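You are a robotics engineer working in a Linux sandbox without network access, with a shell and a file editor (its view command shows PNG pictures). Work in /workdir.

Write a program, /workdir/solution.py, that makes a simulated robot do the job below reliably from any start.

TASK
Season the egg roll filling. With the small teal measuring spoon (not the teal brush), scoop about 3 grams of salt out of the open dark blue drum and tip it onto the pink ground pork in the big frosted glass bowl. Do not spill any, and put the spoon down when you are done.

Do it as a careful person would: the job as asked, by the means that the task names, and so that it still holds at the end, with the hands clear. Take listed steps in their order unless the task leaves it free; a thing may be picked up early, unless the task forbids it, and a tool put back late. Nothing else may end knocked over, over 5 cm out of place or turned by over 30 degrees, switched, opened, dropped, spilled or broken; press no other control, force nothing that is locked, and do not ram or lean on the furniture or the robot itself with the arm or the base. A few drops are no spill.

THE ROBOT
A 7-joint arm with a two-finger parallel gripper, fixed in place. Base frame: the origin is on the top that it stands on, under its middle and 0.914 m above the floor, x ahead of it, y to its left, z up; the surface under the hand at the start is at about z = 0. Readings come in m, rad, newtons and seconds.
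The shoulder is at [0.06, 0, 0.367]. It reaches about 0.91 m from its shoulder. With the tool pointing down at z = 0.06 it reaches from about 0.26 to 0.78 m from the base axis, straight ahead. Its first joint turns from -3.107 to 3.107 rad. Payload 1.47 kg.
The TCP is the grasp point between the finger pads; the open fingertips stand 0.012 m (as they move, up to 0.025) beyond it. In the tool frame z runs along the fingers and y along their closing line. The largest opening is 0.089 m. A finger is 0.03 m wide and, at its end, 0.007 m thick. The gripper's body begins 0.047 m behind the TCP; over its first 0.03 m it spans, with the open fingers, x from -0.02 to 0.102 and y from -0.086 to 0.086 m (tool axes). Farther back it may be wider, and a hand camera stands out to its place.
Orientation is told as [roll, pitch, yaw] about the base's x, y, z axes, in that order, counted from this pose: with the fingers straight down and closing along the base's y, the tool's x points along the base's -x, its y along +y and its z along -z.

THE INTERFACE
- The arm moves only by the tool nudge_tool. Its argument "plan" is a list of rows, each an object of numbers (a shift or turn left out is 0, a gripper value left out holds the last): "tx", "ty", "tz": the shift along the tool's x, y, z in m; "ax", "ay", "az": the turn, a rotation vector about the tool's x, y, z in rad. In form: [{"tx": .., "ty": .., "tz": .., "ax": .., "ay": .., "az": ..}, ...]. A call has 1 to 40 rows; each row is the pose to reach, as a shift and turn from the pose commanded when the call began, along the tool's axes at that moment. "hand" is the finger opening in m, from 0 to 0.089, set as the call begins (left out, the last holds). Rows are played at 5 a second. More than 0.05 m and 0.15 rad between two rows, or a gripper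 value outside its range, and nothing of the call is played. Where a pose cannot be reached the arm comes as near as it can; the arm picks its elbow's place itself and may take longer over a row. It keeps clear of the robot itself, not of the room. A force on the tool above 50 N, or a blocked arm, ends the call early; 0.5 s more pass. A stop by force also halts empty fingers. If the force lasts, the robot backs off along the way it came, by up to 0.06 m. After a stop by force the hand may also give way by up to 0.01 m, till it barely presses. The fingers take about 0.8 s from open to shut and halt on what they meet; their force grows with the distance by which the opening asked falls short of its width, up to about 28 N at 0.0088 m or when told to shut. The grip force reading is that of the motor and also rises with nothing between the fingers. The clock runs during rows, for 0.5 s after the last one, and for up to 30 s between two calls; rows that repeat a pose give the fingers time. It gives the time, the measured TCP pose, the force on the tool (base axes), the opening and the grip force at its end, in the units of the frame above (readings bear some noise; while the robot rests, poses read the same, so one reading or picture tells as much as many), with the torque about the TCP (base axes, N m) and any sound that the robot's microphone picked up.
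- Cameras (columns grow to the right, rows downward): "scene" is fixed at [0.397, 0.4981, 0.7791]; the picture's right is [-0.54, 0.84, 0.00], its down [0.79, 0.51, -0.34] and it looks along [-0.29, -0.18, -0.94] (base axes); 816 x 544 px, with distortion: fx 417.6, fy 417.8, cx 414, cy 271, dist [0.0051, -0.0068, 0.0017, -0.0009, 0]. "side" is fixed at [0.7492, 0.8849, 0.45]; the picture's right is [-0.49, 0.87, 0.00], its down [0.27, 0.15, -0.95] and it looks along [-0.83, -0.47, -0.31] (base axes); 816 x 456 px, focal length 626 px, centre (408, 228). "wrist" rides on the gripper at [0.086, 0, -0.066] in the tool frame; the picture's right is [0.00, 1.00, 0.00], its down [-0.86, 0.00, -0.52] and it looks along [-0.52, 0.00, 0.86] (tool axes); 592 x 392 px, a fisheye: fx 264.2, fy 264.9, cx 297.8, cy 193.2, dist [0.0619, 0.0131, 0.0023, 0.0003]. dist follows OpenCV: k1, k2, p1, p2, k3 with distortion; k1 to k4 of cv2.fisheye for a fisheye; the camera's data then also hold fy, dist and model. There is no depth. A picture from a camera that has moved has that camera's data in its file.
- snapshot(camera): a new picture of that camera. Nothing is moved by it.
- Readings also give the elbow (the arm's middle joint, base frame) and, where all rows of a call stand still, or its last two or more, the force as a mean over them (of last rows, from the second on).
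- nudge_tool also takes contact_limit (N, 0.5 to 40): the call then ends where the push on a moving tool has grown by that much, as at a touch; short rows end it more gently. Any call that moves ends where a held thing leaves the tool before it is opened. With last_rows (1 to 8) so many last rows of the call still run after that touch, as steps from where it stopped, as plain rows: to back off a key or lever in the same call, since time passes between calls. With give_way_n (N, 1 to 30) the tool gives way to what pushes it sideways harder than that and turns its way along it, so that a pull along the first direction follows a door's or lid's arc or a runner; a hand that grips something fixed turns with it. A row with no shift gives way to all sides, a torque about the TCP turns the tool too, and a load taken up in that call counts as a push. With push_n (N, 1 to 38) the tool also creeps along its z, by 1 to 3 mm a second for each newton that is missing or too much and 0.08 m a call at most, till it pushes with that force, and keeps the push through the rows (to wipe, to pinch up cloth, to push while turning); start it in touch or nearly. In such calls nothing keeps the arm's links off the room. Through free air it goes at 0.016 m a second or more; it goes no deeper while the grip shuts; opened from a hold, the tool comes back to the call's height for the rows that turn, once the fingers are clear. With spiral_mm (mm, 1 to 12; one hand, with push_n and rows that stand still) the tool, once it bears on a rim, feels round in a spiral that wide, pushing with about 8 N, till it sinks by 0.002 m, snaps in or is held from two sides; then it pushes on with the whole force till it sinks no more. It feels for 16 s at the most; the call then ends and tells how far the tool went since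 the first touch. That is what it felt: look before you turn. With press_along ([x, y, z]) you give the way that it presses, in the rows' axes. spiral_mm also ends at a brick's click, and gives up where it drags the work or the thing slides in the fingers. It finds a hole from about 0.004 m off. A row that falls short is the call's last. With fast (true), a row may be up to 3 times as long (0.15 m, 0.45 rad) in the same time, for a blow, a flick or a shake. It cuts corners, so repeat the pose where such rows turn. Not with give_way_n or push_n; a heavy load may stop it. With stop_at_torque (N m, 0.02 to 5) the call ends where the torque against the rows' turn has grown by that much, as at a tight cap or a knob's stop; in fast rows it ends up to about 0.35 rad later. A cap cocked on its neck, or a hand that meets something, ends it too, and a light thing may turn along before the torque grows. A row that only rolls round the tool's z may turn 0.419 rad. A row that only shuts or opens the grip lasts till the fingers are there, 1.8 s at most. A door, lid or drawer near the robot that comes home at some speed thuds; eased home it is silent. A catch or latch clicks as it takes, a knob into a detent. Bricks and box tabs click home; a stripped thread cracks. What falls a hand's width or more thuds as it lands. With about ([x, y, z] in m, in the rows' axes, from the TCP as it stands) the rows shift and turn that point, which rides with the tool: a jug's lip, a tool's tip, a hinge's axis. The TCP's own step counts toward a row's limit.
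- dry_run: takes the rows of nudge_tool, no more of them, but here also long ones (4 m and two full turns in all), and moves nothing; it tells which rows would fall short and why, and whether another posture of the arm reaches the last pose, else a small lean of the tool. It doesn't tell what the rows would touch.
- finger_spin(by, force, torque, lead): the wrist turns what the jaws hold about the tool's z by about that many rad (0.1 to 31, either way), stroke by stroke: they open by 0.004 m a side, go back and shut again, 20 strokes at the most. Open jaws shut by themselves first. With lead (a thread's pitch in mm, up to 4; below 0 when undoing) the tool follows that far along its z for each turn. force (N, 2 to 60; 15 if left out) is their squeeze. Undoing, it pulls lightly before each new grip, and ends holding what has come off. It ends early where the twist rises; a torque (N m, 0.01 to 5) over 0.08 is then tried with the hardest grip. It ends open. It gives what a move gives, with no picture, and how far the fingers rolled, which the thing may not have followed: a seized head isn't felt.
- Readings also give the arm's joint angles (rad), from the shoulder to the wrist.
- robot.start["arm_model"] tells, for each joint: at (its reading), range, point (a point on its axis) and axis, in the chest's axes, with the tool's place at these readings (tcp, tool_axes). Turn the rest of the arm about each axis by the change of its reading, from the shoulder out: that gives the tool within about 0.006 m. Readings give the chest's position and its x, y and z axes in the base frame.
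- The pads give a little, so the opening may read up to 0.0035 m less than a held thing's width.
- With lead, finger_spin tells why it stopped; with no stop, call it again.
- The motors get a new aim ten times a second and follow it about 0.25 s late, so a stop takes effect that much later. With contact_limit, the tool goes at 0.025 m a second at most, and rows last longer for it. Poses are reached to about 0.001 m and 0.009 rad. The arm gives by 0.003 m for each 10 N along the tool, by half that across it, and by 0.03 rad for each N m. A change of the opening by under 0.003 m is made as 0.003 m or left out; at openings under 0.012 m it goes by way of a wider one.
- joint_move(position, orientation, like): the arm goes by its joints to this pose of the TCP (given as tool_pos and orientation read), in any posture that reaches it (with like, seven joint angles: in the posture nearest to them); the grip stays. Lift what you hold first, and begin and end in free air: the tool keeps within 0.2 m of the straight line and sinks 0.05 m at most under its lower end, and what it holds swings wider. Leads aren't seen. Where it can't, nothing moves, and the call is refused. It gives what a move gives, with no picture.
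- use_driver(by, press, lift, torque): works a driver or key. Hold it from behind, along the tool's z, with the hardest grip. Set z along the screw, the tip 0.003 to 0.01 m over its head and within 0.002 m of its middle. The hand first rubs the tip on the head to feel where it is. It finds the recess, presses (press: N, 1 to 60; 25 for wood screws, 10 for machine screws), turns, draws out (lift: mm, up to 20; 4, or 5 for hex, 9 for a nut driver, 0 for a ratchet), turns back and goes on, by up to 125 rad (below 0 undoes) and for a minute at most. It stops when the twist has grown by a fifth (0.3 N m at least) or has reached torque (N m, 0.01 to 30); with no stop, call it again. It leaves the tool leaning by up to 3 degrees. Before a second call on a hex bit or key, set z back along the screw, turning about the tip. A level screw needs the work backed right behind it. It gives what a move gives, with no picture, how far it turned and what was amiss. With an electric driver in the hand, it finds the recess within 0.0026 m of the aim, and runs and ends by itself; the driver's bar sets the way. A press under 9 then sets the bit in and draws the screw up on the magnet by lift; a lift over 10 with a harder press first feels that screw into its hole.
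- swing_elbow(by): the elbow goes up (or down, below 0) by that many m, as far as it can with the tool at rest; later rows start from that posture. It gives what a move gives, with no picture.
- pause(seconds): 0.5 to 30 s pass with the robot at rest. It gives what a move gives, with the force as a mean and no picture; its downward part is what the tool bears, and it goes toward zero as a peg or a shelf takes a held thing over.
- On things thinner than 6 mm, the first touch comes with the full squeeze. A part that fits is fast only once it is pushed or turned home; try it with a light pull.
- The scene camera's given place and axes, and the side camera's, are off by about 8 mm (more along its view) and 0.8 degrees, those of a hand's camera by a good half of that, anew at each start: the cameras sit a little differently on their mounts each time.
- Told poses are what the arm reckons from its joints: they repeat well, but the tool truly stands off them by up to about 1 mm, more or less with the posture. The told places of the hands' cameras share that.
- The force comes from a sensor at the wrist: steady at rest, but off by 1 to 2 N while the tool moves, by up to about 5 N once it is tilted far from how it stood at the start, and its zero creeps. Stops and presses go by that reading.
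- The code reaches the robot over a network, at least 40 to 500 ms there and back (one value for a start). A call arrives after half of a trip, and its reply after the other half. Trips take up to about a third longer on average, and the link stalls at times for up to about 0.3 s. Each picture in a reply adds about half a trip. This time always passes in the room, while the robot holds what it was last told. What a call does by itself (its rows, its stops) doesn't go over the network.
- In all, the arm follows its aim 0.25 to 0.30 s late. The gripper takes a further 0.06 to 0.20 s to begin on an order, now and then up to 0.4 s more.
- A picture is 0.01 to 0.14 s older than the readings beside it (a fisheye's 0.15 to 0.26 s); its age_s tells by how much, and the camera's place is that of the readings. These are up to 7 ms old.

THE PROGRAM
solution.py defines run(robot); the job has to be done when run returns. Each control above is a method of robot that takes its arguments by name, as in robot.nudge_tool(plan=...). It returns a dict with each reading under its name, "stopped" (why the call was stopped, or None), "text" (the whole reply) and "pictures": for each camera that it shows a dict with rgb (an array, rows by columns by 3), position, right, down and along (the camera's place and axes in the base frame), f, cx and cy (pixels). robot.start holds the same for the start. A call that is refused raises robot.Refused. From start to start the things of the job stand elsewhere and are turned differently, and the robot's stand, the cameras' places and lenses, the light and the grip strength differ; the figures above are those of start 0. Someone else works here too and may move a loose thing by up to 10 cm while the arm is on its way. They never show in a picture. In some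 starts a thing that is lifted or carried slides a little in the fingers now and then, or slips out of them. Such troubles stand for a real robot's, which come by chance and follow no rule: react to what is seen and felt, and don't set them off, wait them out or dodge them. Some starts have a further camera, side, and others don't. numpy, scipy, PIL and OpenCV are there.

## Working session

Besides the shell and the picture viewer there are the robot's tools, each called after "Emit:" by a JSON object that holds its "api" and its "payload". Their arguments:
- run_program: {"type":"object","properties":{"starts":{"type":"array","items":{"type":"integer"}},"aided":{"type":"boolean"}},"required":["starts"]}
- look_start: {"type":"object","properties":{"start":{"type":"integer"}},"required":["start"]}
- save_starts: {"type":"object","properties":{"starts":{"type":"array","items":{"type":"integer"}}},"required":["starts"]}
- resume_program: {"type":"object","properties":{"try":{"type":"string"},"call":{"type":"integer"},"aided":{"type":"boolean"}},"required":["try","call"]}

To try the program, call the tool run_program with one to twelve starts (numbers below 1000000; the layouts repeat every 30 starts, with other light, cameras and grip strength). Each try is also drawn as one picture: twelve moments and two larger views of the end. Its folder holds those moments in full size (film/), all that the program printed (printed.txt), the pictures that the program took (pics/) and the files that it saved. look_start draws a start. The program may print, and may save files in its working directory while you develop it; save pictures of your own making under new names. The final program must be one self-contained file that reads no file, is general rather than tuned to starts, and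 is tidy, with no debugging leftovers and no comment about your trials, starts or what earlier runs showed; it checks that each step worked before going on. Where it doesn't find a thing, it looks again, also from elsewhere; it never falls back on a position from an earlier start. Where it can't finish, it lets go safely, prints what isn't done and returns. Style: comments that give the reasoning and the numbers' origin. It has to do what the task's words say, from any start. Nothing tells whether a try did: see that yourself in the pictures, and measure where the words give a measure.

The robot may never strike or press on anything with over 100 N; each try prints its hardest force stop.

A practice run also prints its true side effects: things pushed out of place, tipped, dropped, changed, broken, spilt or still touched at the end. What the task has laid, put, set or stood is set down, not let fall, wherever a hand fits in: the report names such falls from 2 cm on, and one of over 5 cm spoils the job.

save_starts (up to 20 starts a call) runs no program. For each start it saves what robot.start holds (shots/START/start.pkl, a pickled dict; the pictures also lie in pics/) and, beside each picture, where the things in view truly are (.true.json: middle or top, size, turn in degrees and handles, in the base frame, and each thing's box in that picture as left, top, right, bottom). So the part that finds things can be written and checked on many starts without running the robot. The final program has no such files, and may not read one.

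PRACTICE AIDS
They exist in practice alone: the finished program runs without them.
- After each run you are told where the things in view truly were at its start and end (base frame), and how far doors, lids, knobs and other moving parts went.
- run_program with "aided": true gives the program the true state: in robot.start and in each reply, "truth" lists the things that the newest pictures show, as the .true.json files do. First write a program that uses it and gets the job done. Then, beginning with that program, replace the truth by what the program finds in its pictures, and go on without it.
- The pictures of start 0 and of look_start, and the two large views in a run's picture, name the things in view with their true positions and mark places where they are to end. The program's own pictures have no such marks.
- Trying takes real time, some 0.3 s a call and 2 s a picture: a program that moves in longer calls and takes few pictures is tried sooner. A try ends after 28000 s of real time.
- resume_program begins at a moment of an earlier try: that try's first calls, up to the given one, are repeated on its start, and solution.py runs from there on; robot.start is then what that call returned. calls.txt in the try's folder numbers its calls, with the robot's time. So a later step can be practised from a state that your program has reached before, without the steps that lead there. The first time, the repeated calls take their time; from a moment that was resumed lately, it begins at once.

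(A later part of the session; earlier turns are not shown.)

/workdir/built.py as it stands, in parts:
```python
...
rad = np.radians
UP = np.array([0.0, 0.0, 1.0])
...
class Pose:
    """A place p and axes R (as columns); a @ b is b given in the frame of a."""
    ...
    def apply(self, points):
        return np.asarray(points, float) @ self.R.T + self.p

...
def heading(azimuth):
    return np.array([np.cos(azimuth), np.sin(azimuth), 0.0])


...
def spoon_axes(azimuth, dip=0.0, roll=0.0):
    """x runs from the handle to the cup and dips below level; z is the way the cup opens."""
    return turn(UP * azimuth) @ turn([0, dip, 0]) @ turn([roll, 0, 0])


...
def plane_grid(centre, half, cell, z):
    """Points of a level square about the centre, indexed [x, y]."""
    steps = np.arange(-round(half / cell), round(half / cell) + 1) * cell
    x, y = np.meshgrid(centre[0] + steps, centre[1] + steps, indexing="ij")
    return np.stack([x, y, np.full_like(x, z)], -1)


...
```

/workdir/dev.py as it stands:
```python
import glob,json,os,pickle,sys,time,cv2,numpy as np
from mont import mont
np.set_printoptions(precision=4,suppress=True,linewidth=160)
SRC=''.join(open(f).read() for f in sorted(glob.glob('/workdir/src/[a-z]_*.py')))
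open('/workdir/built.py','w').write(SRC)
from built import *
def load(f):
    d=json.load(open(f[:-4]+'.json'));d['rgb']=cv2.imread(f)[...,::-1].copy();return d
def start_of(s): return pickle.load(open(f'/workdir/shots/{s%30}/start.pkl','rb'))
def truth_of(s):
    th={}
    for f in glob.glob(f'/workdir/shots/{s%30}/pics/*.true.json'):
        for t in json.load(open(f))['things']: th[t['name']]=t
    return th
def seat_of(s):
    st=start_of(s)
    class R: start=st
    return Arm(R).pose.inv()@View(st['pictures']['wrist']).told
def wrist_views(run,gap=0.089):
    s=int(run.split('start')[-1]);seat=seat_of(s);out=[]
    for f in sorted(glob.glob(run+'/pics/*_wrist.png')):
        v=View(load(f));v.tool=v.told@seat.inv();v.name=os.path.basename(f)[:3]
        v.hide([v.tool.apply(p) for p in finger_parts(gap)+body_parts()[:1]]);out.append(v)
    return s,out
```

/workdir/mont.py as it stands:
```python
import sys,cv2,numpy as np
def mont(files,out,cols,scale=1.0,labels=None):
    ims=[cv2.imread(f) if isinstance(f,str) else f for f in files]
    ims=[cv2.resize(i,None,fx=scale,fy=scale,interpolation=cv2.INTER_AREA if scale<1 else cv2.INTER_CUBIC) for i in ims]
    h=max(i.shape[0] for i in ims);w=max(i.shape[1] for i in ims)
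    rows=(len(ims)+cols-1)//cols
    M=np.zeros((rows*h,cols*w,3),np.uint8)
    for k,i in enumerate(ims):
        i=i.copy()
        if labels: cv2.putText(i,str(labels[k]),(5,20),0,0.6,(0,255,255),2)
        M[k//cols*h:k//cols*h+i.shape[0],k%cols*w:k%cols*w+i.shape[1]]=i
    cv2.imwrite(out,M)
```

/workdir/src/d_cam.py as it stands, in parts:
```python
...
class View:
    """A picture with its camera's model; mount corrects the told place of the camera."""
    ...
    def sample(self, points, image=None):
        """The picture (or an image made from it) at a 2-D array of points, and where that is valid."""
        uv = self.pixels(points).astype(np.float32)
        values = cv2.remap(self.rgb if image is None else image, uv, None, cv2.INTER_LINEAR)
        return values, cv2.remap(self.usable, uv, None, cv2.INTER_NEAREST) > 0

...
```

View /workdir/start0/pics/000_scene.png

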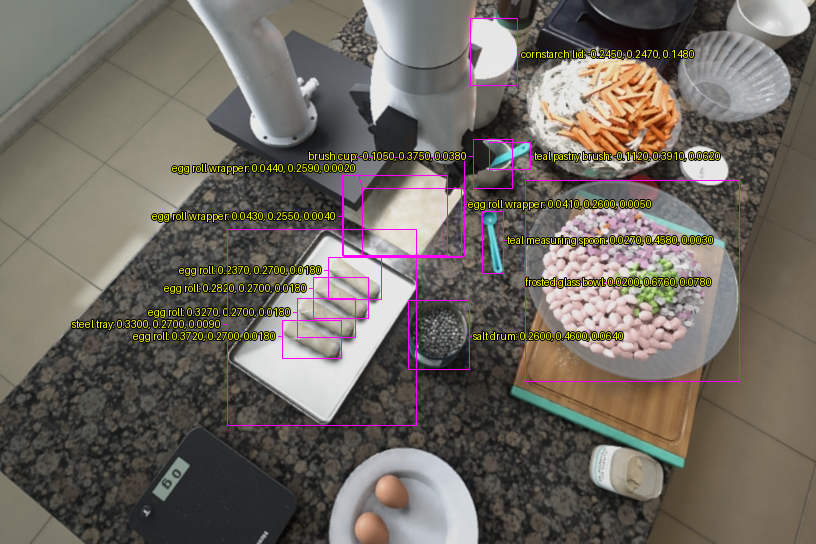

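```bash
cd /workdir && cat t.py; cat summ.py; python summ.py | head -80; ls runs/011_start15 runs/011_start15/pics; cat runs/011_start15/calls.txt
```

```text
from dev import *
I=Pose(np.zeros(3),np.eye(3));ims=[];o=[]
for run in sorted(glob.glob('runs/011*')):
    s,V=wrist_views(run);t=time.time();m=align(V,I,True);print(time.time()-t)
    c=np.mean([v.pose.p for v in V],0);G=plane_grid(c,0.55,0.005,0);L=[]
    for k in (1,4,7):
        for i in range(3):
            P=stereo_points(V[k+i],V[k+(i+1)%3]);ij=np.rint((P[:,:2]-G[0,0,:2])/0.005).astype(int);ok=((ij>=0)&(ij<len(G))).all(1)
            h=np.full(G.shape[:2],-1.);np.maximum.at(h,tuple(ij[ok].T),P[ok,2]);L.append(h)
    L=-np.sort(-np.array(L),0);n=(L>-1).sum(0);z=np.take_along_axis(L,np.maximum(1,n//3)[None],0)[0]
    im=cv2.applyColorMap(np.clip(np.maximum(z+0.005,0)**0.6*600,0,255).astype(np.uint8),cv2.COLORMAP_TURBO);im[z==-1]=0
    ims.append(im)
    B=truth_of(s)['frosted glass bowl']['centre']
    im=V[1].sample(plane_grid(B,0.22,0.001,0.141))[0][...,::-1].copy();cv2.circle(im,(220,220),168,(0,0,255),1);o.append(im)
    pickle.dump(V,open(f'v/V{s}.pkl','wb'))
mont([cv2.resize(i,(441,441),interpolation=0) for i in ims]+o,'v/a.png',4,1)
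import pickle,json,sys,glob,os
import numpy as np
for s in sorted(int(x) for x in os.listdir('shots')):
    d=pickle.load(open(f'shots/{s}/start.pkl','rb'))
    th={}
    for f in glob.glob(f'shots/{s}/pics/*.true.json'):
        for t in json.load(open(f))['things']: th[t['name']]=t
    sp=th.get('teal measuring spoon');dr=th.get('salt drum');b=th.get('frosted glass bowl')
    print(s,list(d['pictures'].keys()),d['tool_pos'],d['orientation'],d['pictures']['scene']['position'],d['pictures']['scene']['rgb'].shape,d['pictures']['scene']['f'],d['pictures']['wrist']['f'])
    for t in (sp,dr,b):
        if t: print('    ',{k:v for k,v in t.items() if k!='box'})
0 ['scene', 'wrist', 'side'] [0.1434, 0.3484, 0.3384] [0.0, 0.0, 0.0] [0.397  0.4981 0.7791] (544, 816, 3) 417.6 264.2
     {'name': 'teal measuring spoon', 'centre': [0.027, 0.458, 0.003], 'size': [0.13, 0.031, 0.014], 'yaw': 39.0, 'tilt': 5, 'foot_top_z': [-0.01, 0.016], 'handles': [[0.044, 0.471, 0.005]]}
     {'name': 'salt drum', 'centre': [0.26, 0.46, 0.064], 'size': [0.092, 0.092, 0.128], 'yaw': 0.0, 'tilt': 0, 'foot_top_z': [0.0, 0.128]}
     {'name': 'frosted glass bowl', 'centre': [0.02, 0.676, 0.078], 'size': [0.338, 0.333, 0.125], 'yaw': 0.0, 'tilt': 0, 'foot_top_z': [0.016, 0.141]}
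1 ['scene', 'wrist', 'side'] [0.1287, 0.4222, 0.3095] [0.0, 0.0, 0.0] [ 0.4017 -0.4898  0.6275] (544, 816, 3) 358.0 264.2
     {'name': 'teal measuring spoon', 'centre': [-0.002, 0.443, 0.003], 'size': [0.13, 0.031, 0.014], 'yaw': -112.0, 'tilt': 5, 'foot_top_z': [-0.01, 0.016], 'handles': [[-0.011, 0.423, 0.005]]}
     {'name': 'salt drum', 'centre': [0.26, 0.46, 0.064], 'size': [0.092, 0.092, 0.128], 'yaw': 0.0, 'tilt': 0, 'foot_top_z': [0.0, 0.128]}
     {'name': 'frosted glass bowl', 'centre': [0.02, 0.676, 0.078], 'size': [0.338, 0.333, 0.125], 'yaw': 0.0, 'tilt': 0, 'foot_top_z': [0.016, 0.141]}
2 ['scene', 'wrist', 'side'] [-0.0537, 0.3897, 0.2715] [-0.002, 0.0, 0.0] [ 0.4036 -0.4925  0.7826] (544, 816, 3) 338.2 264.2
     {'name': 'teal measuring spoon', 'centre': [0.019, 0.431, 0.003], 'size': [0.13, 0.031, 0.014], 'yaw': 125.0, 'tilt': 5, 'foot_top_z': [-0.01, 0.016], 'handles': [[0.006, 0.449, 0.005]]}
     {'name': 'salt drum', 'centre': [0.26, 0.46, 0.064], 'size': [0.092, 0.092, 0.128], 'yaw': 0.0, 'tilt': 0, 'foot_top_z': [0.0, 0.128]}
     {'name': 'frosted glass bowl', 'centre': [0.02, 0.676, 0.078], 'size': [0.338, 0.333, 0.125], 'yaw': 0.0, 'tilt': 0, 'foot_top_z': [0.016, 0.141]}
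3 ['scene', 'wrist', 'side'] [0.324, 0.3692, 0.3076] [0.0, 0.0, 0.0] [ 0.058  -0.4936  0.627 ] (544, 816, 3) 352.1 264.2
     {'name': 'teal measuring spoon', 'centre': [0.263, 0.403, 0.003], 'size': [0.13, 0.031, 0.014], 'yaw': -151.0, 'tilt': 5, 'foot_top_z': [-0.01, 0.016], 'handles': [[0.244, 0.392, 0.005]]}
     {'name': 'salt drum', 'centre': [0.438, 0.212, 0.064], 'size': [0.092, 0.092, 0.128], 'yaw': -45.0, 'tilt': 0, 'foot_top_z': [0.0, 0.128]}
     {'name': 'frosted glass bowl', 'centre': [0.421, 0.535, 0.078], 'size': [0.338, 0.333, 0.125], 'yaw': -45.0, 'tilt': 0, 'foot_top_z': [0.016, 0.141]}
4 ['scene', 'wrist', 'side'] [0.3104, 0.3239, 0.3671] [0.0, 0.0, 0.0] [ 0.0572 -0.6432  0.6254] (544, 816, 3) 335.9 264.2
     {'name': 'teal measuring spoon', 'centre': [0.32, 0.285, 0.003], 'size': [0.13, 0.031, 0.014], 'yaw': -20.0, 'tilt': 5, 'foot_top_z': [-0.01, 0.016], 'handles': [[0.34, 0.278, 0.005]]}
     {'name': 'salt drum', 'centre': [0.474, 0.177, 0.064], 'size': [0.092, 0.092, 0.128], 'yaw': -45.0, 'tilt': 0, 'foot_top_z': [0.0, 0.128]}
     {'name': 'frosted glass bowl', 'centre': [0.457, 0.499, 0.078], 'size': [0.338, 0.333, 0.125], 'yaw': -45.0, 'tilt': 0, 'foot_top_z': [0.016, 0.141]}
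5 ['scene', 'wrist', 'side'] [0.2196, 0.3164, 0.2689] [0.0, 0.0, 0.0] [ 0.3968 -0.4913  0.7841] (544, 816, 3) 413.1 264.2
     {'name': 'teal measuring spoon', 'centre': [0.002, 0.496, 0.003], 'size': [0.13, 0.031, 0.014], 'yaw': -24.0, 'tilt': 5, 'foot_top_z': [-0.01, 0.016], 'handles': [[0.022, 0.487, 0.005]]}
     {'name': 'salt drum', 'centre': [0.26, 0.46, 0.064], 'size': [0.092, 0.092, 0.128], 'yaw': 0.0, 'tilt': 0, 'foot_top_z': [0.0, 0.128]}
     {'name': 'frosted glass bowl', 'centre': [0.02, 0.676, 0.078], 'size': [0.338, 0.333, 0.125], 'yaw': 0.0, 'tilt': 0, 'foot_top_z': [0.016, 0.141]}
6 ['scene', 'wrist', 'side'] [0.1474, 0.4648, 0.3438] [0.0, 0.0, 0.0] [ 0.2198 -0.4911  0.6234] (544, 816, 3) 347.6 264.2
     {'name': 'teal measuring spoon', 'centre': [0.39, 0.327, 0.003], 'size': [0.13, 0.031, 0.014], 'yaw': -33.0, 'tilt': 5, 'foot_top_z': [-0.01, 0.016], 'handles': [[0.409, 0.315, 0.005]]}
     {'name': 'salt drum', 'centre': [0.474, 0.177, 0.064], 'size': [0.092, 0.092, 0.128], 'yaw': -45.0, 'tilt': 0, 'foot_top_z': [0.0, 0.128]}
     {'name': 'frosted glass bowl', 'centre': [0.457, 0.499, 0.078], 'size': [0.338, 0.333, 0.125], 'yaw': -45.0, 'tilt': 0, 'foot_top_z': [0.016, 0.141]}
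7 ['scene', 'wrist', 'side'] [0.085, 0.51, 0.2952] [0.0, 0.0, 0.0] [ 0.3934 -0.4919  0.6284] (544, 816, 3) 324.0 264.2
     {'name': 'teal measuring spoon', 'centre': [0.086, 0.462, 0.003], 'size': [0.13, 0.031, 0.014], 'yaw': 125.0, 'tilt': 5, 'foot_top_z': [-0.01, 0.016], 'handles': [[0.074, 0.48, 0.005]]}
     {'name': 'salt drum', 'centre': [0.26, 0.46, 0.064], 'size': [0.092, 0.092, 0.128], 'yaw': 0.0, 'tilt': 0, 'foot_top_z': [0.0, 0.128]}
     {'name': 'frosted glass bowl', 'centre': [0.02, 0.676, 0.078], 'size': [0.338, 0.333, 0.125], 'yaw': 0.0, 'tilt': 0, 'foot_top_z': [0.016, 0.141]}
8 ['scene', 'wrist', 'side'] [0.112, 0.5088, 0.3285] [0.0, 0.0, 0.0] [ 0.4031 -0.6397  0.6263] (544, 816, 3) 374.9 264.2
     {'name': 'teal measuring spoon', 'centre': [0.068, 0.462, 0.003], 'size': [0.13, 0.031, 0.014], 'yaw': -141.0, 'tilt': 5, 'foot_top_z': [-0.01, 0.016], 'handles': [[0.051, 0.448, 0.005]]}
     {'name': 'salt drum', 'centre': [0.26, 0.46, 0.064], 'size': [0.092, 0.092, 0.128], 'yaw': 0.0, 'tilt': 0, 'foot_top_z': [0.0, 0.128]}
     {'name': 'frosted glass bowl', 'centre': [0.02, 0.676, 0.078], 'size': [0.338, 0.333, 0.125], 'yaw': 0.0, 'tilt': 0, 'foot_top_z': [0.016, 0.141]}
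9 ['scene', 'wrist', 'side'] [-0.1546, 0.341, 0.3081] [0.002, 0.0, 0.0] [0.2157 0.4975 0.7799] (544, 816, 3) 328.7 264.2
     {'name': 'teal measuring spoon', 'centre': [0.072, 0.42, 0.003], 'size': [0.13, 0.031, 0.014], 'yaw': -136.0, 'tilt': 5, 'foot_top_z': [-0.01, 0.016], 'handles': [[0.056, 0.405, 0.005]]}
     {'name': 'salt drum', 'centre': [0.26, 0.46, 0.064], 'size': [0.092, 0.092, 0.128], 'yaw': 0.0, 'tilt': 0, 'foot_top_z': [0.0, 0.128]}
     {'name': 'frosted glass bowl', 'centre': [0.02, 0.676, 0.078], 'size': [0.338, 0.333, 0.125], 'yaw': 0.0, 'tilt': 0, 'foot_top_z': [0.016, 0.141]}
10 ['scene', 'wrist', 'side'] [-0.0317, 0.5232, 0.3476] [0.0, 0.0, 0.0] [0.395  0.6449 0.6214] (544, 816, 3) 415.5 264.2
     {'name': 'teal measuring spoon', 'centre': [0.054, 0.474, 0.003], 'size': [0.13, 0.031, 0.014], 'yaw': 34.0, 'tilt': 5, 'foot_top_z': [-0.01, 0.016], 'handles': [[0.072, 0.486, 0.005]]}
     {'name': 'salt drum', 'centre': [0.26, 0.46, 0.064], 'size': [0.092, 0.092, 0.128], 'yaw': 0.0, 'tilt': 0, 'foot_top_z': [0.0, 0.128]}
     {'name': 'frosted glass bowl', 'centre': [0.02, 0.676, 0.078], 'size': [0.338, 0.333, 0.125], 'yaw': 0.0, 'tilt': 0, 'foot_top_z': [0.016, 0.141]}
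11 ['scene', 'wrist', 'side'] [0.1811, 0.4928, 0.3769] [0.0, 0.0, 0.002] [0.3957 0.4984 0.6196] (544, 816, 3) 379.1 264.2
     {'name': 'teal measuring spoon', 'centre': [0.281, 0.281, 0.003], 'size': [0.13, 0.031, 0.014], 'yaw': -62.0, 'tilt': 5, 'foot_top_z': [-0.01, 0.016], 'handles': [[0.291, 0.262, 0.005]]}
     {'name': 'salt drum', 'centre': [0.474, 0.177, 0.064], 'size': [0.092, 0.092, 0.128], 'yaw': -45.0, 'tilt': 0, 'foot_top_z': [0.0, 0.128]}
     {'name': 'frosted glass bowl', 'centre': [0.457, 0.499, 0.078], 'size': [0.338, 0.333, 0.125], 'yaw': -45.0, 'tilt': 0, 'foot_top_z': [0.016, 0.141]}
12 ['scene', 'wrist', 'side'] [0.1508, 0.4472, 0.2816] [0.0, 0.0, 0.002] [ 0.2239 -0.6412  0.625 ] (544, 816, 3) 375.8 264.2
     {'name': 'teal measuring spoon', 'centre': [0.381, 0.333, 0.003], 'size': [0.13, 0.031, 0.014], 'yaw': -39.0, 'tilt': 5, 'foot_top_z': [-0.01, 0.016], 'handles': [[0.398, 0.32, 0.005]]}
     {'name': 'salt drum', 'centre': [0.474, 0.177, 0.064], 'size': [0.092, 0.092, 0.128], 'yaw': -45.0, 'tilt': 0, 'foot_top_z': [0.0, 0.128]}
     {'name': 'frosted glass bowl', 'centre': [0.457, 0.499, 0.078], 'size': [0.338, 0.333, 0.125], 'yaw': -45.0, 'tilt': 0, 'foot_top_z': [0.016, 0.141]}
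13 ['scene', 'wrist', 'side'] [0.395, 0.1315, 0.3783] [0.0, 0.0, 0.002] [ 0.0497 -0.4909  0.6238] (544, 816, 3) 397.4 264.2
     {'name': 'teal measuring spoon', 'centre': [0.293, 0.392, 0.003], 'size': [0.13, 0.031, 0.014], 'yaw': 121.0, 'tilt': 5, 'foot_top_z': [-0.01, 0.016], 'handles': [[0.282, 0.411, 0.005]]}
     {'name': 'salt drum', 'centre': [0.474, 0.177, 0.064], 'size': [0.092, 0.092, 0.128], 'yaw': -45.0, 'tilt': 0, 'foot_top_z': [0.0, 0.128]}
     {'name': 'frosted glass bowl', 'centre': [0.457, 0.499, 0.078], 'size': [0.338, 0.333, 0.125], 'yaw': -45.0, 'tilt': 0, 'foot_top_z': [0.016, 0.141]}
14 ['scene', 'wrist', 'side'] [0.4054, 0.1444, 0.3782] [0.0, 0.0, 0.002] [0.2273 0.6461 0.7825] (544, 816, 3) 336.3 264.2
     {'name': 'teal measuring spoon', 'centre': [0.688, -0.136, 0.003], 'size': [0.13, 0.031, 0.014], 'yaw': 137.0, 'tilt': 5, 'foot_top_z': [-0.01, 0.016], 'handles': [[0.672, -0.121, 0.005]]}
     {'name': 'salt drum', 'centre': [0.863, -0.212, 0.064], 'size': [0.092, 0.092, 0.128], 'yaw': -45.0, 'tilt': 0, 'foot_top_z': [0.0, 0.128]}
     {'name': 'frosted glass bowl', 'centre': [0.846, 0.111, 0.078], 'size': [0.338, 0.333, 0.125], 'yaw': -45.0, 'tilt': 0, 'foot_top_z': [0.016, 0.141]}
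15 ['scene', 'wrist', 'side'] [0.1242, 0.3404, 0.2976] [0.0, 0.0, 0.0] [0.3981 0.496  0.7795] (544, 816, 3) 419.3 264.2
     {'name': 'teal measuring spoon', 'centre': [0.128, 0.515, 0.003], 'size': [0.13, 0.031, 0.014], 'yaw': 172.0, 'tilt': 5, 'foot_top_z': [-0.01, 0.016], 'handles': [[0.107, 0.518, 0.005]]}
     {'name': 'salt drum', 'centre': [0.26, 0.46, 0.064], 'size': [0.092, 0.092, 0.128], 'yaw': 0.0, 'tilt': 0, 'foot_top_z': [0.0, 0.128]}
     {'name': 'frosted glass bowl', 'centre': [0.02, 0.676, 0.078], 'size': [0.338, 0.333, 0.125], 'yaw': 0.0, 'tilt': 0, 'foot_top_z': [0.016, 0.141]}
16 ['scene', 'wrist', 'side'] [-0.0818, 0.3859, 0.3291] [0.002, 0.0, -0.002] [0.3944 0.5042 0.7812] (544, 816, 3) 307.1 264.2
     {'name': 'teal measuring spoon', 'centre': [0.033, 0.457, 0.003], 'size': [0.13, 0.031, 0.014], 'yaw': 89.0, 'tilt': 5, 'foot_top_z': [-0.01, 0.016], 'handles': [[0.033, 0.479, 0.005]]}
     {'name': 'salt drum', 'centre': [0.26, 0.46, 0.064], 'size': [0.092, 0.092, 0.128], 'yaw': 0.0, 'tilt': 0, 'foot_top_z': [0.0, 0.128]}
     {'name': 'frosted glass bowl', 'centre': [0.02, 0.676, 0.078], 'size': [0.338, 0.333, 0.125], 'yaw': 0.0, 'tilt': 0, 'foot_top_z': [0.016, 0.141]}
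17 ['scene', 'wrist', 'side'] [0.0666, 0.3798, 0.3725] [0.0, 0.0, 0.0] [ 0.3936 -0.6439  0.6233] (544, 816, 3) 321.3 264.2
     {'name': 'teal measuring spoon', 'centre': [0.336, 0.306, 0.003], 'size': [0.13, 0.031, 0.014], 'yaw': 74.0, 'tilt': 5, 'foot_top_z': [-0.01, 0.016], 'handles': [[0.342, 0.327, 0.005]]}
     {'name': 'salt drum', 'centre': [0.474, 0.177, 0.064], 'size': [0.092, 0.092, 0.128], 'yaw': -45.0, 'tilt': 0, 'foot_top_z': [0.0, 0.128]}
     {'name': 'frosted glass bowl', 'centre': [0.457, 0.499, 0.078], 'size': [0.338, 0.333, 0.125], 'yaw': -45.0, 'tilt': 0, 'foot_top_z': [0.016, 0.141]}
18 ['scene', 'wrist', 'side'] [0.4592, 0.0577, 0.2819] [0.0, 0.0, 0.0] [ 0.0572 -0.6444  0.6239] (544, 816, 3) 341.7 264.2
     {'name': 'teal measuring spoon', 'centre': [0.298, 0.339, 0.003], 'size': [0.13, 0.031, 0.014], 'yaw': -62.0, 'tilt': 5, 'foot_top_z': [-0.01, 0.016], 'handles': [[0.308, 0.32, 0.005]]}
     {'name': 'salt drum', 'centre': [0.474, 0.177, 0.064], 'size': [0.092, 0.092, 0.128], 'yaw': -45.0, 'tilt': 0, 'foot_top_z': [0.0, 0.128]}
     {'name': 'frosted glass bowl', 'centre': [0.457, 0.499, 0.078], 'size': [0.338, 0.333, 0.125], 'yaw': -45.0, 'tilt': 0, 'foot_top_z': [0.016, 0.141]}
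19 ['scene', 'wrist', 'side'] [0.0979, 0.4205, 0.3358] [0.0, 0.0, 0.002] [0.22   0.4998 0.6186] (544, 816, 3) 382.6 264.2
     {'name': 'teal measuring spoon', 'centre': [0.056, 0.424, 0.003], 'size': [0.13, 0.031, 0.014], 'yaw': 88.0, 'tilt': 5, 'foot_top_z': [-0.01, 0.016], 'handles': [[0.057, 0.446, 0.005]]}
     {'name': 'salt drum', 'centre': [0.26, 0.46, 0.064], 'size': [0.092, 0.092, 0.128], 'yaw': 0.0, 'tilt': 0, 'foot_top_z': [0.0, 0.128]}
     {'name': 'frosted glass bowl', 'centre': [0.02, 0.676, 0.078], 'size': [0.338, 0.333, 0.125], 'yaw': 0.0, 'tilt': 0, 'foot_top_z': [0.016, 0.141]}
runs/011_start15:
calls.txt
film
film.png
pics
printed.txt
solution.py

runs/011_start15/pics:
000_scene.json
000_scene.png
000_side.json
000_side.png
000_wrist.json
000_wrist.png
003_wrist.json
003_wrist.png
006_wrist.json
006_wrist.png
008_wrist.json
008_wrist.png
010_wrist.json
010_wrist.png
013_wrist.json
013_wrist.png
015_wrist.json
015_wrist.png
017_wrist.json
017_wrist.png
019_wrist.json
019_wrist.png
022_wrist.json
022_wrist.png
1 1.2 s nudge_tool
2 4.8 s joint_move
3 4.8 s snapshot
4 6.0 s nudge_tool
5 6.1 s snapshot
6 7.3 s nudge_tool
7 7.3 s snapshot
8 9.9 s joint_move
9 10.0 s snapshot
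10 11.1 s nudge_tool
11 11.1 s snapshot
12 12.2 s nudge_tool
13 12.2 s snapshot
14 13.9 s joint_move
15 14.0 s snapshot
16 15.2 s nudge_tool
17 15.3 s snapshot
18 16.3 s nudge_tool
19 16.4 s snapshotException ignored on flushing sys.stdout:
BrokenPipeError: [Errno 32] Broken pipe
```

```bash
cd /workdir && cat > t.py <<'E'
from dev import *
ims=[]
for s in range(30):
    st=start_of(s);B=truth_of(s)['frosted glass bowl']['centre']
    for c in ('scene','wrist'):
        v=View(st['pictures'][c]);im,ok=v.sample(plane_grid(B,0.18,0.0025,0.115));ims.append(im[...,::-1].copy())
mont(ims,'v/a.png',10,1,labels=[i//2 if i%2==0 else '' for i in range(60)])
E
python t.py
```

```text
(no output)
```

View /workdir/v/a.png

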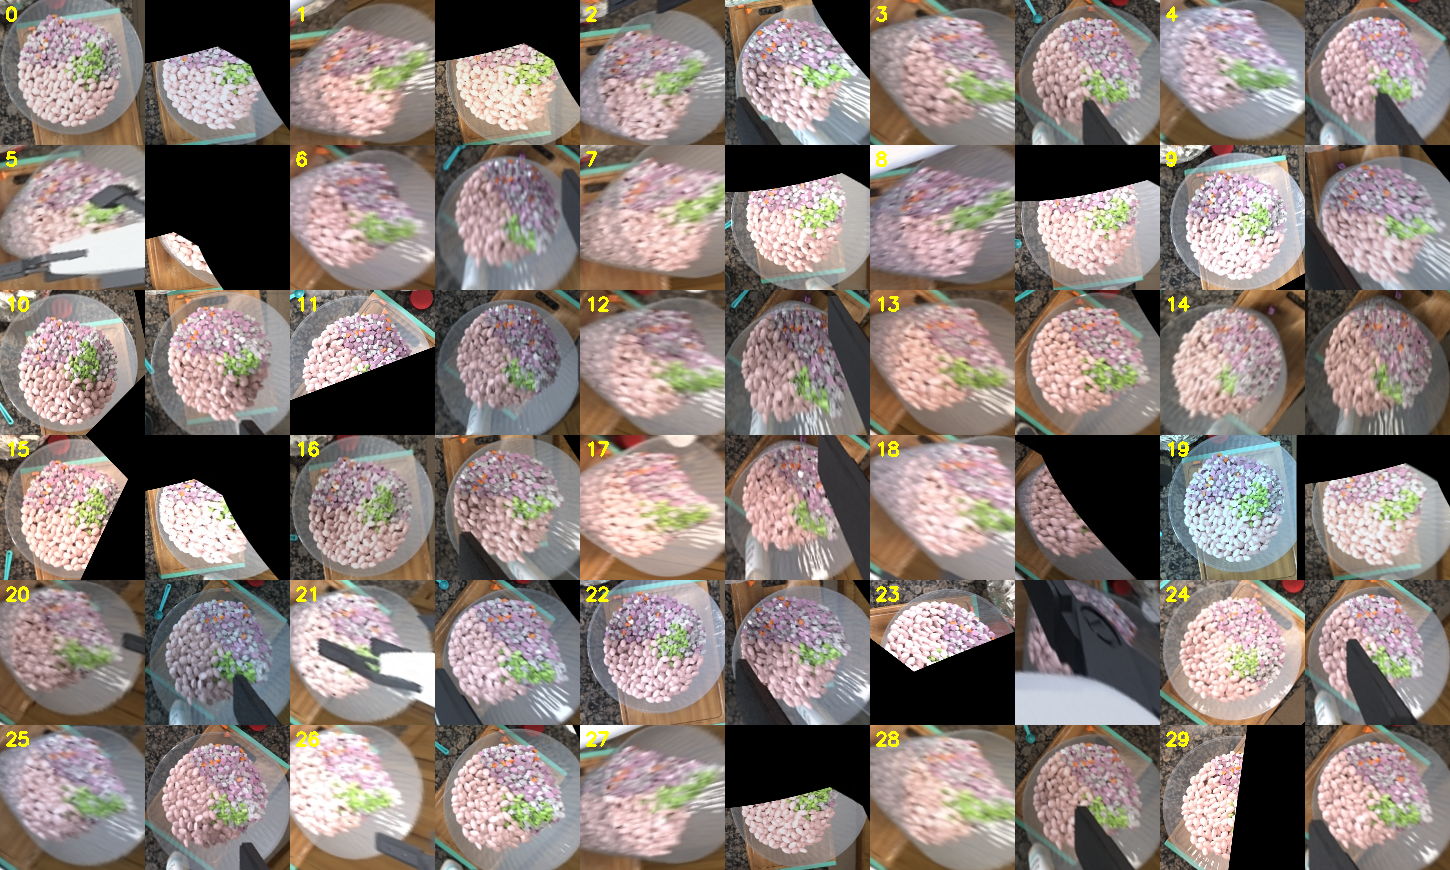

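```bash
cd /workdir && cat > t.py <<'E'
from dev import *
ims=[]
for s in (14,15,23,5):
    V=pickle.load(open(f'v/V{s}.pkl','rb'));T=truth_of(s)
    D=T['salt drum']['centre'];S=T['teal measuring spoon']['centre']
    for k in (1,4,5,8):
        im,ok=V[k].sample(plane_grid(D,0.09,0.001,0.128));ims.append(im[...,::-1].copy())
    for k in (2,4,7,8):
        im,ok=V[k].sample(plane_grid(S,0.09,0.001,0.01));ims.append(im[...,::-1].copy())
mont(ims,'v/a.png',8,1)
E
python t.py
```

```text
(no output)
```

View /workdir/v/a.png

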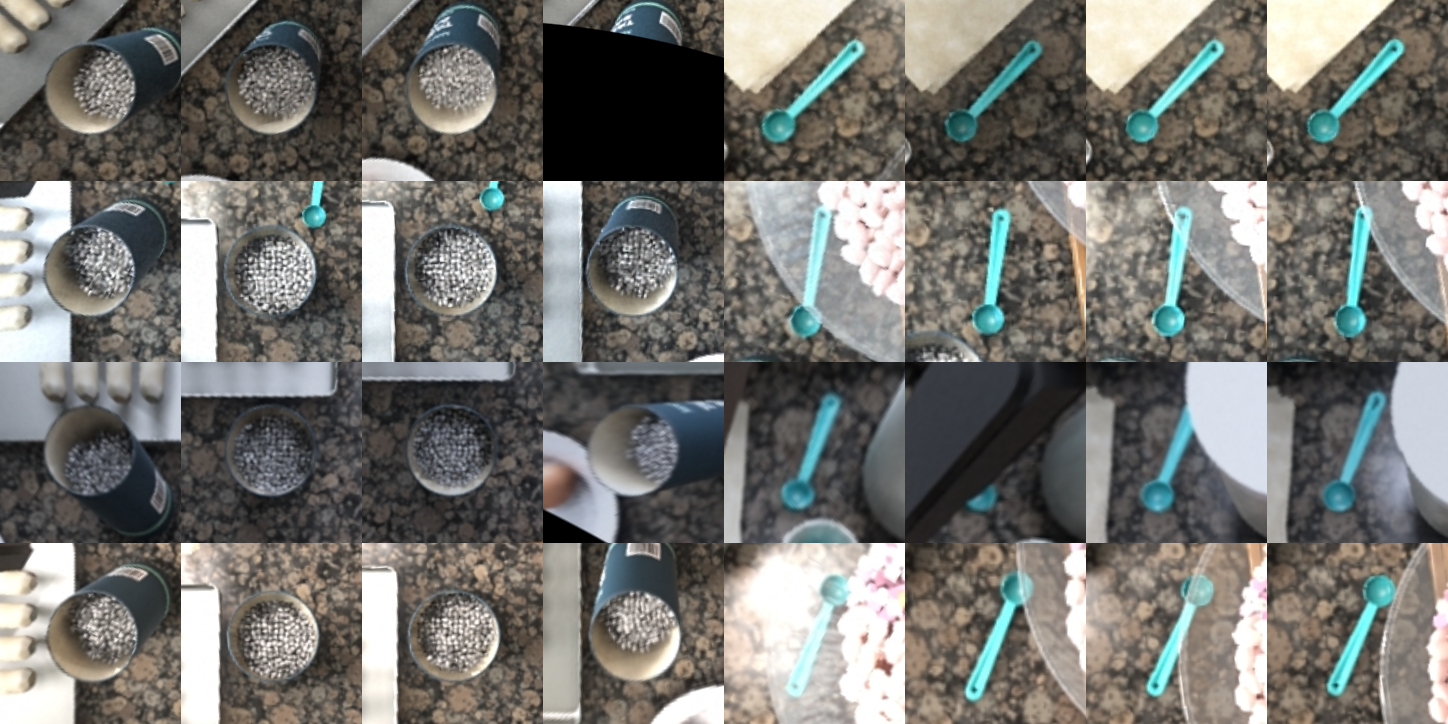

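```bash
cd /workdir && ls runs/008_start38/pics runs/010_start38/pics runs/006_start8/pics | grep png | tr '\n' ' '; python - <<'E'
import pickle
for r in ('008_start38','010_start38','006_start8','009_start38'):
    try:
        L=pickle.load(open(f'/workdir/runs/{r}/log.pkl','rb'));print(r,[(i,l.get('tag') if isinstance(l,dict) else l[0]) for i,l in enumerate(L)]); print(L[0].keys() if isinstance(L[0],dict) else len(L[0]))
    except Exception as e: print(r,e)
E
cat base.py | sed -n 1,70p
```

```text
000_scene.png 000_side.png 000_wrist.png 005_wrist.png 010_wrist.png 012_wrist.png 015_wrist.png 017_wrist.png 019_wrist.png 022_wrist.png 024_wrist.png 026_wrist.png 029_wrist.png 030_side.png 031_scene.png 000_scene.png 000_side.png 000_wrist.png 005_wrist.png 010_wrist.png 012_wrist.png 014_wrist.png 018_wrist.png 020_wrist.png 023_wrist.png 025_wrist.png 027_wrist.png 030_wrist.png 034_wrist.png 037_wrist.png 039_wrist.png 042_wrist.png 044_wrist.png 045_scene.png 047_wrist.png 051_wrist.png 055_wrist.png 058_wrist.png 060_wrist.png 063_wrist.png 065_wrist.png 066_scene.png 014_wrist.png 019_wrist.png 023_wrist.png 025_wrist.png 027_wrist.png 030_wrist.png 032_wrist.png 034_wrist.png 036_wrist.png 040_wrist.png 043_wrist.png 048_wrist.png 051_wrist.png 054_wrist.png 056_wrist.png 058_wrist.png 060_wrist.png 063_wrist.png 065_wrist.png 069_wrist.png 073_wrist.png 077_wrist.png 081_wrist.png 083_wrist.png 086_wrist.png 088_wrist.png 090_wrist.png 092_wrist.png 095_wrist.png 099_wrist.png 102_wrist.png 107_wrist.png 110_wrist.png 113_wrist.png 115_wrist.png 117_wrist.png 119_wrist.png 121_wrist.png 123_wrist.png 127_wrist.png 008_start38 [(0, 'pre'), (1, 'shut'), (2, 'lift'), (3, (-0.005, 0.08, 60)), (4, (0.018, 0.076, 47)), (5, (0.021, 0.09, 37)), (6, (0.021, 0.112, 22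)), (7, (0.016, 0.128, 10)), (8, (0.005, 0.145, 0)), (9, 's0'), (10, 's1'), (11, 's1'), (12, 's2'), (13, 's2'), (14, None), (15, 'full'), (16, 's0'), (17, 's1'), (18, 's1'), (19, 's2'), (20, 's2'), (21, None)]
5
010_start38 [(0, 'full'), (1, 's0'), (2, (20, 60)), (3, (35, 90)), (4, (40, 105)), (5, (40, 120)), (6, (40, 135)), (7, (38, 155)), (8, 's2'), (9, 'full'), (10, 's0'), (11, (20, 60)), (12, (35, 90)), (13, (40, 105)), (14, (40, 120)), (15, (40, 135)), (16, (38, 155)), (17, 's2'), (18, 'full'), (19, 's0'), (20, (20, 60)), (21, (35, 90)), (22, (40, 105)), (23, (40, 120)), (24, (40, 135)), (25, (38, 155)), (26, 's2'), (27, 'full'), (28, 's0'), (29, (20, 60)), (30, (35, 90)), (31, (40, 105)), (32, (40, 120)), (33, (40, 135)), (34, (38, 155)), (35, 's2')]
5
006_start8 [(0, 'pre'), (1, 'shut'), (2, 'lift'), (3, 'a'), (4, (0.003, 0.088, 55)), (5, (0.018, 0.084, 42)), (6, (0.021, 0.097, 33)), (7, (0.021, 0.112, 22)), (8, (0.016, 0.128, 10)), (9, (0.005, 0.145, 0)), (10, None), (11, None)]
5
009_start38 [(0, None), (1, None), (2, None)]
5
import numpy as np, cv2, pickle
from scipy.spatial.transform import Rotation as Rot, Slerp
R0=np.diag([-1.,1.,-1.])
def rot_of(r): return Rot.from_euler('xyz',r['orientation']).as_matrix()@R0
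def ori_of(R): return Rot.from_matrix(R@R0.T).as_euler('xyz')
def toolR(az,tilt=0.,roll=0.):
    """tool x along azimuth az; tilt>0: fingers point forward along az"""
    d=np.array([np.cos(az),np.sin(az),0]);up=np.array([0,0,1.])
    x=d*np.cos(tilt)+up*np.sin(tilt); z=d*np.sin(tilt)-up*np.cos(tilt)
    return Rot.from_rotvec(d*roll).as_matrix()@np.column_stack([x,np.cross(z,x),z])
class Arm:
    def __init__(s,robot):
        s.r=robot; s.last=robot.start; s.log=[]
    @property
    def p(s): return np.array(s.last['tool_pos'],float)
    @property
    def R(s): return rot_of(s.last)
    def path(s,poses,step=0.04,astep=0.12,**kw):
        dense=[];p0,Ra=s.p,s.R
        for p,R in poses:
            p=np.array(p,float)
            rv=Rot.from_matrix(Ra.T@R).as_rotvec()
            n=max(1,int(np.ceil(max(np.linalg.norm(p-p0)/step,np.linalg.norm(rv)/astep))))
            for i in range(1,n+1): dense.append((p0+(p-p0)*i/n,Ra@Rot.from_rotvec(rv*i/n).as_matrix()))
            p0,Ra=p,R
        while dense:
            ch,dense=dense[:40],dense[40:]
            P,Q=s.p,s.R;rows=[]
            for p,R in ch:
                t=Q.T@(p-P);a=Rot.from_matrix(Q.T@R).as_rotvec()
                rows.append(dict(tx=t[0],ty=t[1],tz=t[2],ax=a[0],ay=a[1],az=a[2]))
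            rows=[{k:float(v) for k,v in r.items()} for r in rows]
            s.last=s.r.nudge_tool(plan=rows,**kw)
            if s.last['stopped']: print('STOP',s.last['stopped'][:60]);break
        return s.last
    def go(s,p,R=None,**kw): return s.path([(p,s.R if R is None else R)],**kw)
    def hand(s,w,n=3):
        s.last=s.r.nudge_tool(plan=[{'tx':0.}]*n,hand=w); return s.last
    def snap(s,cam='wrist',tag=None):
        r=s.r.snapshot(camera=cam); pic=r['pictures'][cam]
        s.log.append((tag,cam,pic,{k:v for k,v in s.last.items() if k!='pictures'},r.get('truth')))
        return pic
    def save(s): pickle.dump(s.log,open('log.pkl','wb'))
def truth(r,name):
    t=r['truth']
    if isinstance(t,dict): t=t['things']
    for x in t:
        if x['name']==name: return x
```

```bash
cd /workdir && cat > t.py <<'E'
from dev import *
ims=[];lab=[]
for r,idx in (('008_start38',(1,2,8,15)),('010_start38',(0,1,9,10,18,19,27,28,4,13,22,8)),('006_start8',(2,9))):
    L=pickle.load(open(f'runs/{r}/log.pkl','rb'))
    for i in idx:
        ims.append(L[i][2]['rgb'][45:175,240:370,::-1].copy());lab.append(f'{r[:3]}:{i}')
mont(ims,'v/a.png',6,2,labels=lab)
L=pickle.load(open('runs/008_start38/log.pkl','rb'))
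v=View(L[0][2]);S=truth_of(8)['teal measuring spoon']
az=rad(S['yaw']+180);P=Pose(np.array(S['centre'])*[1,1,0]+0.0495*heading(az)+UP*0.0125,spoon_axes(az,rad(-5)))
G=plane_grid([-0.05,0],0.075,0.00025,0)[:,180:420]
im=v.sample(P.apply(G))[0].transpose(1,0,2)[...,::-1]
cv2.imwrite('v/b.png',np.vstack([cv2.resize(im,None,fx=2,fy=2),cv2.resize(L[2][2]['rgb'][50:350,:,::-1],(1202,609))]))
E
python t.py
```

```text
(no output)
```

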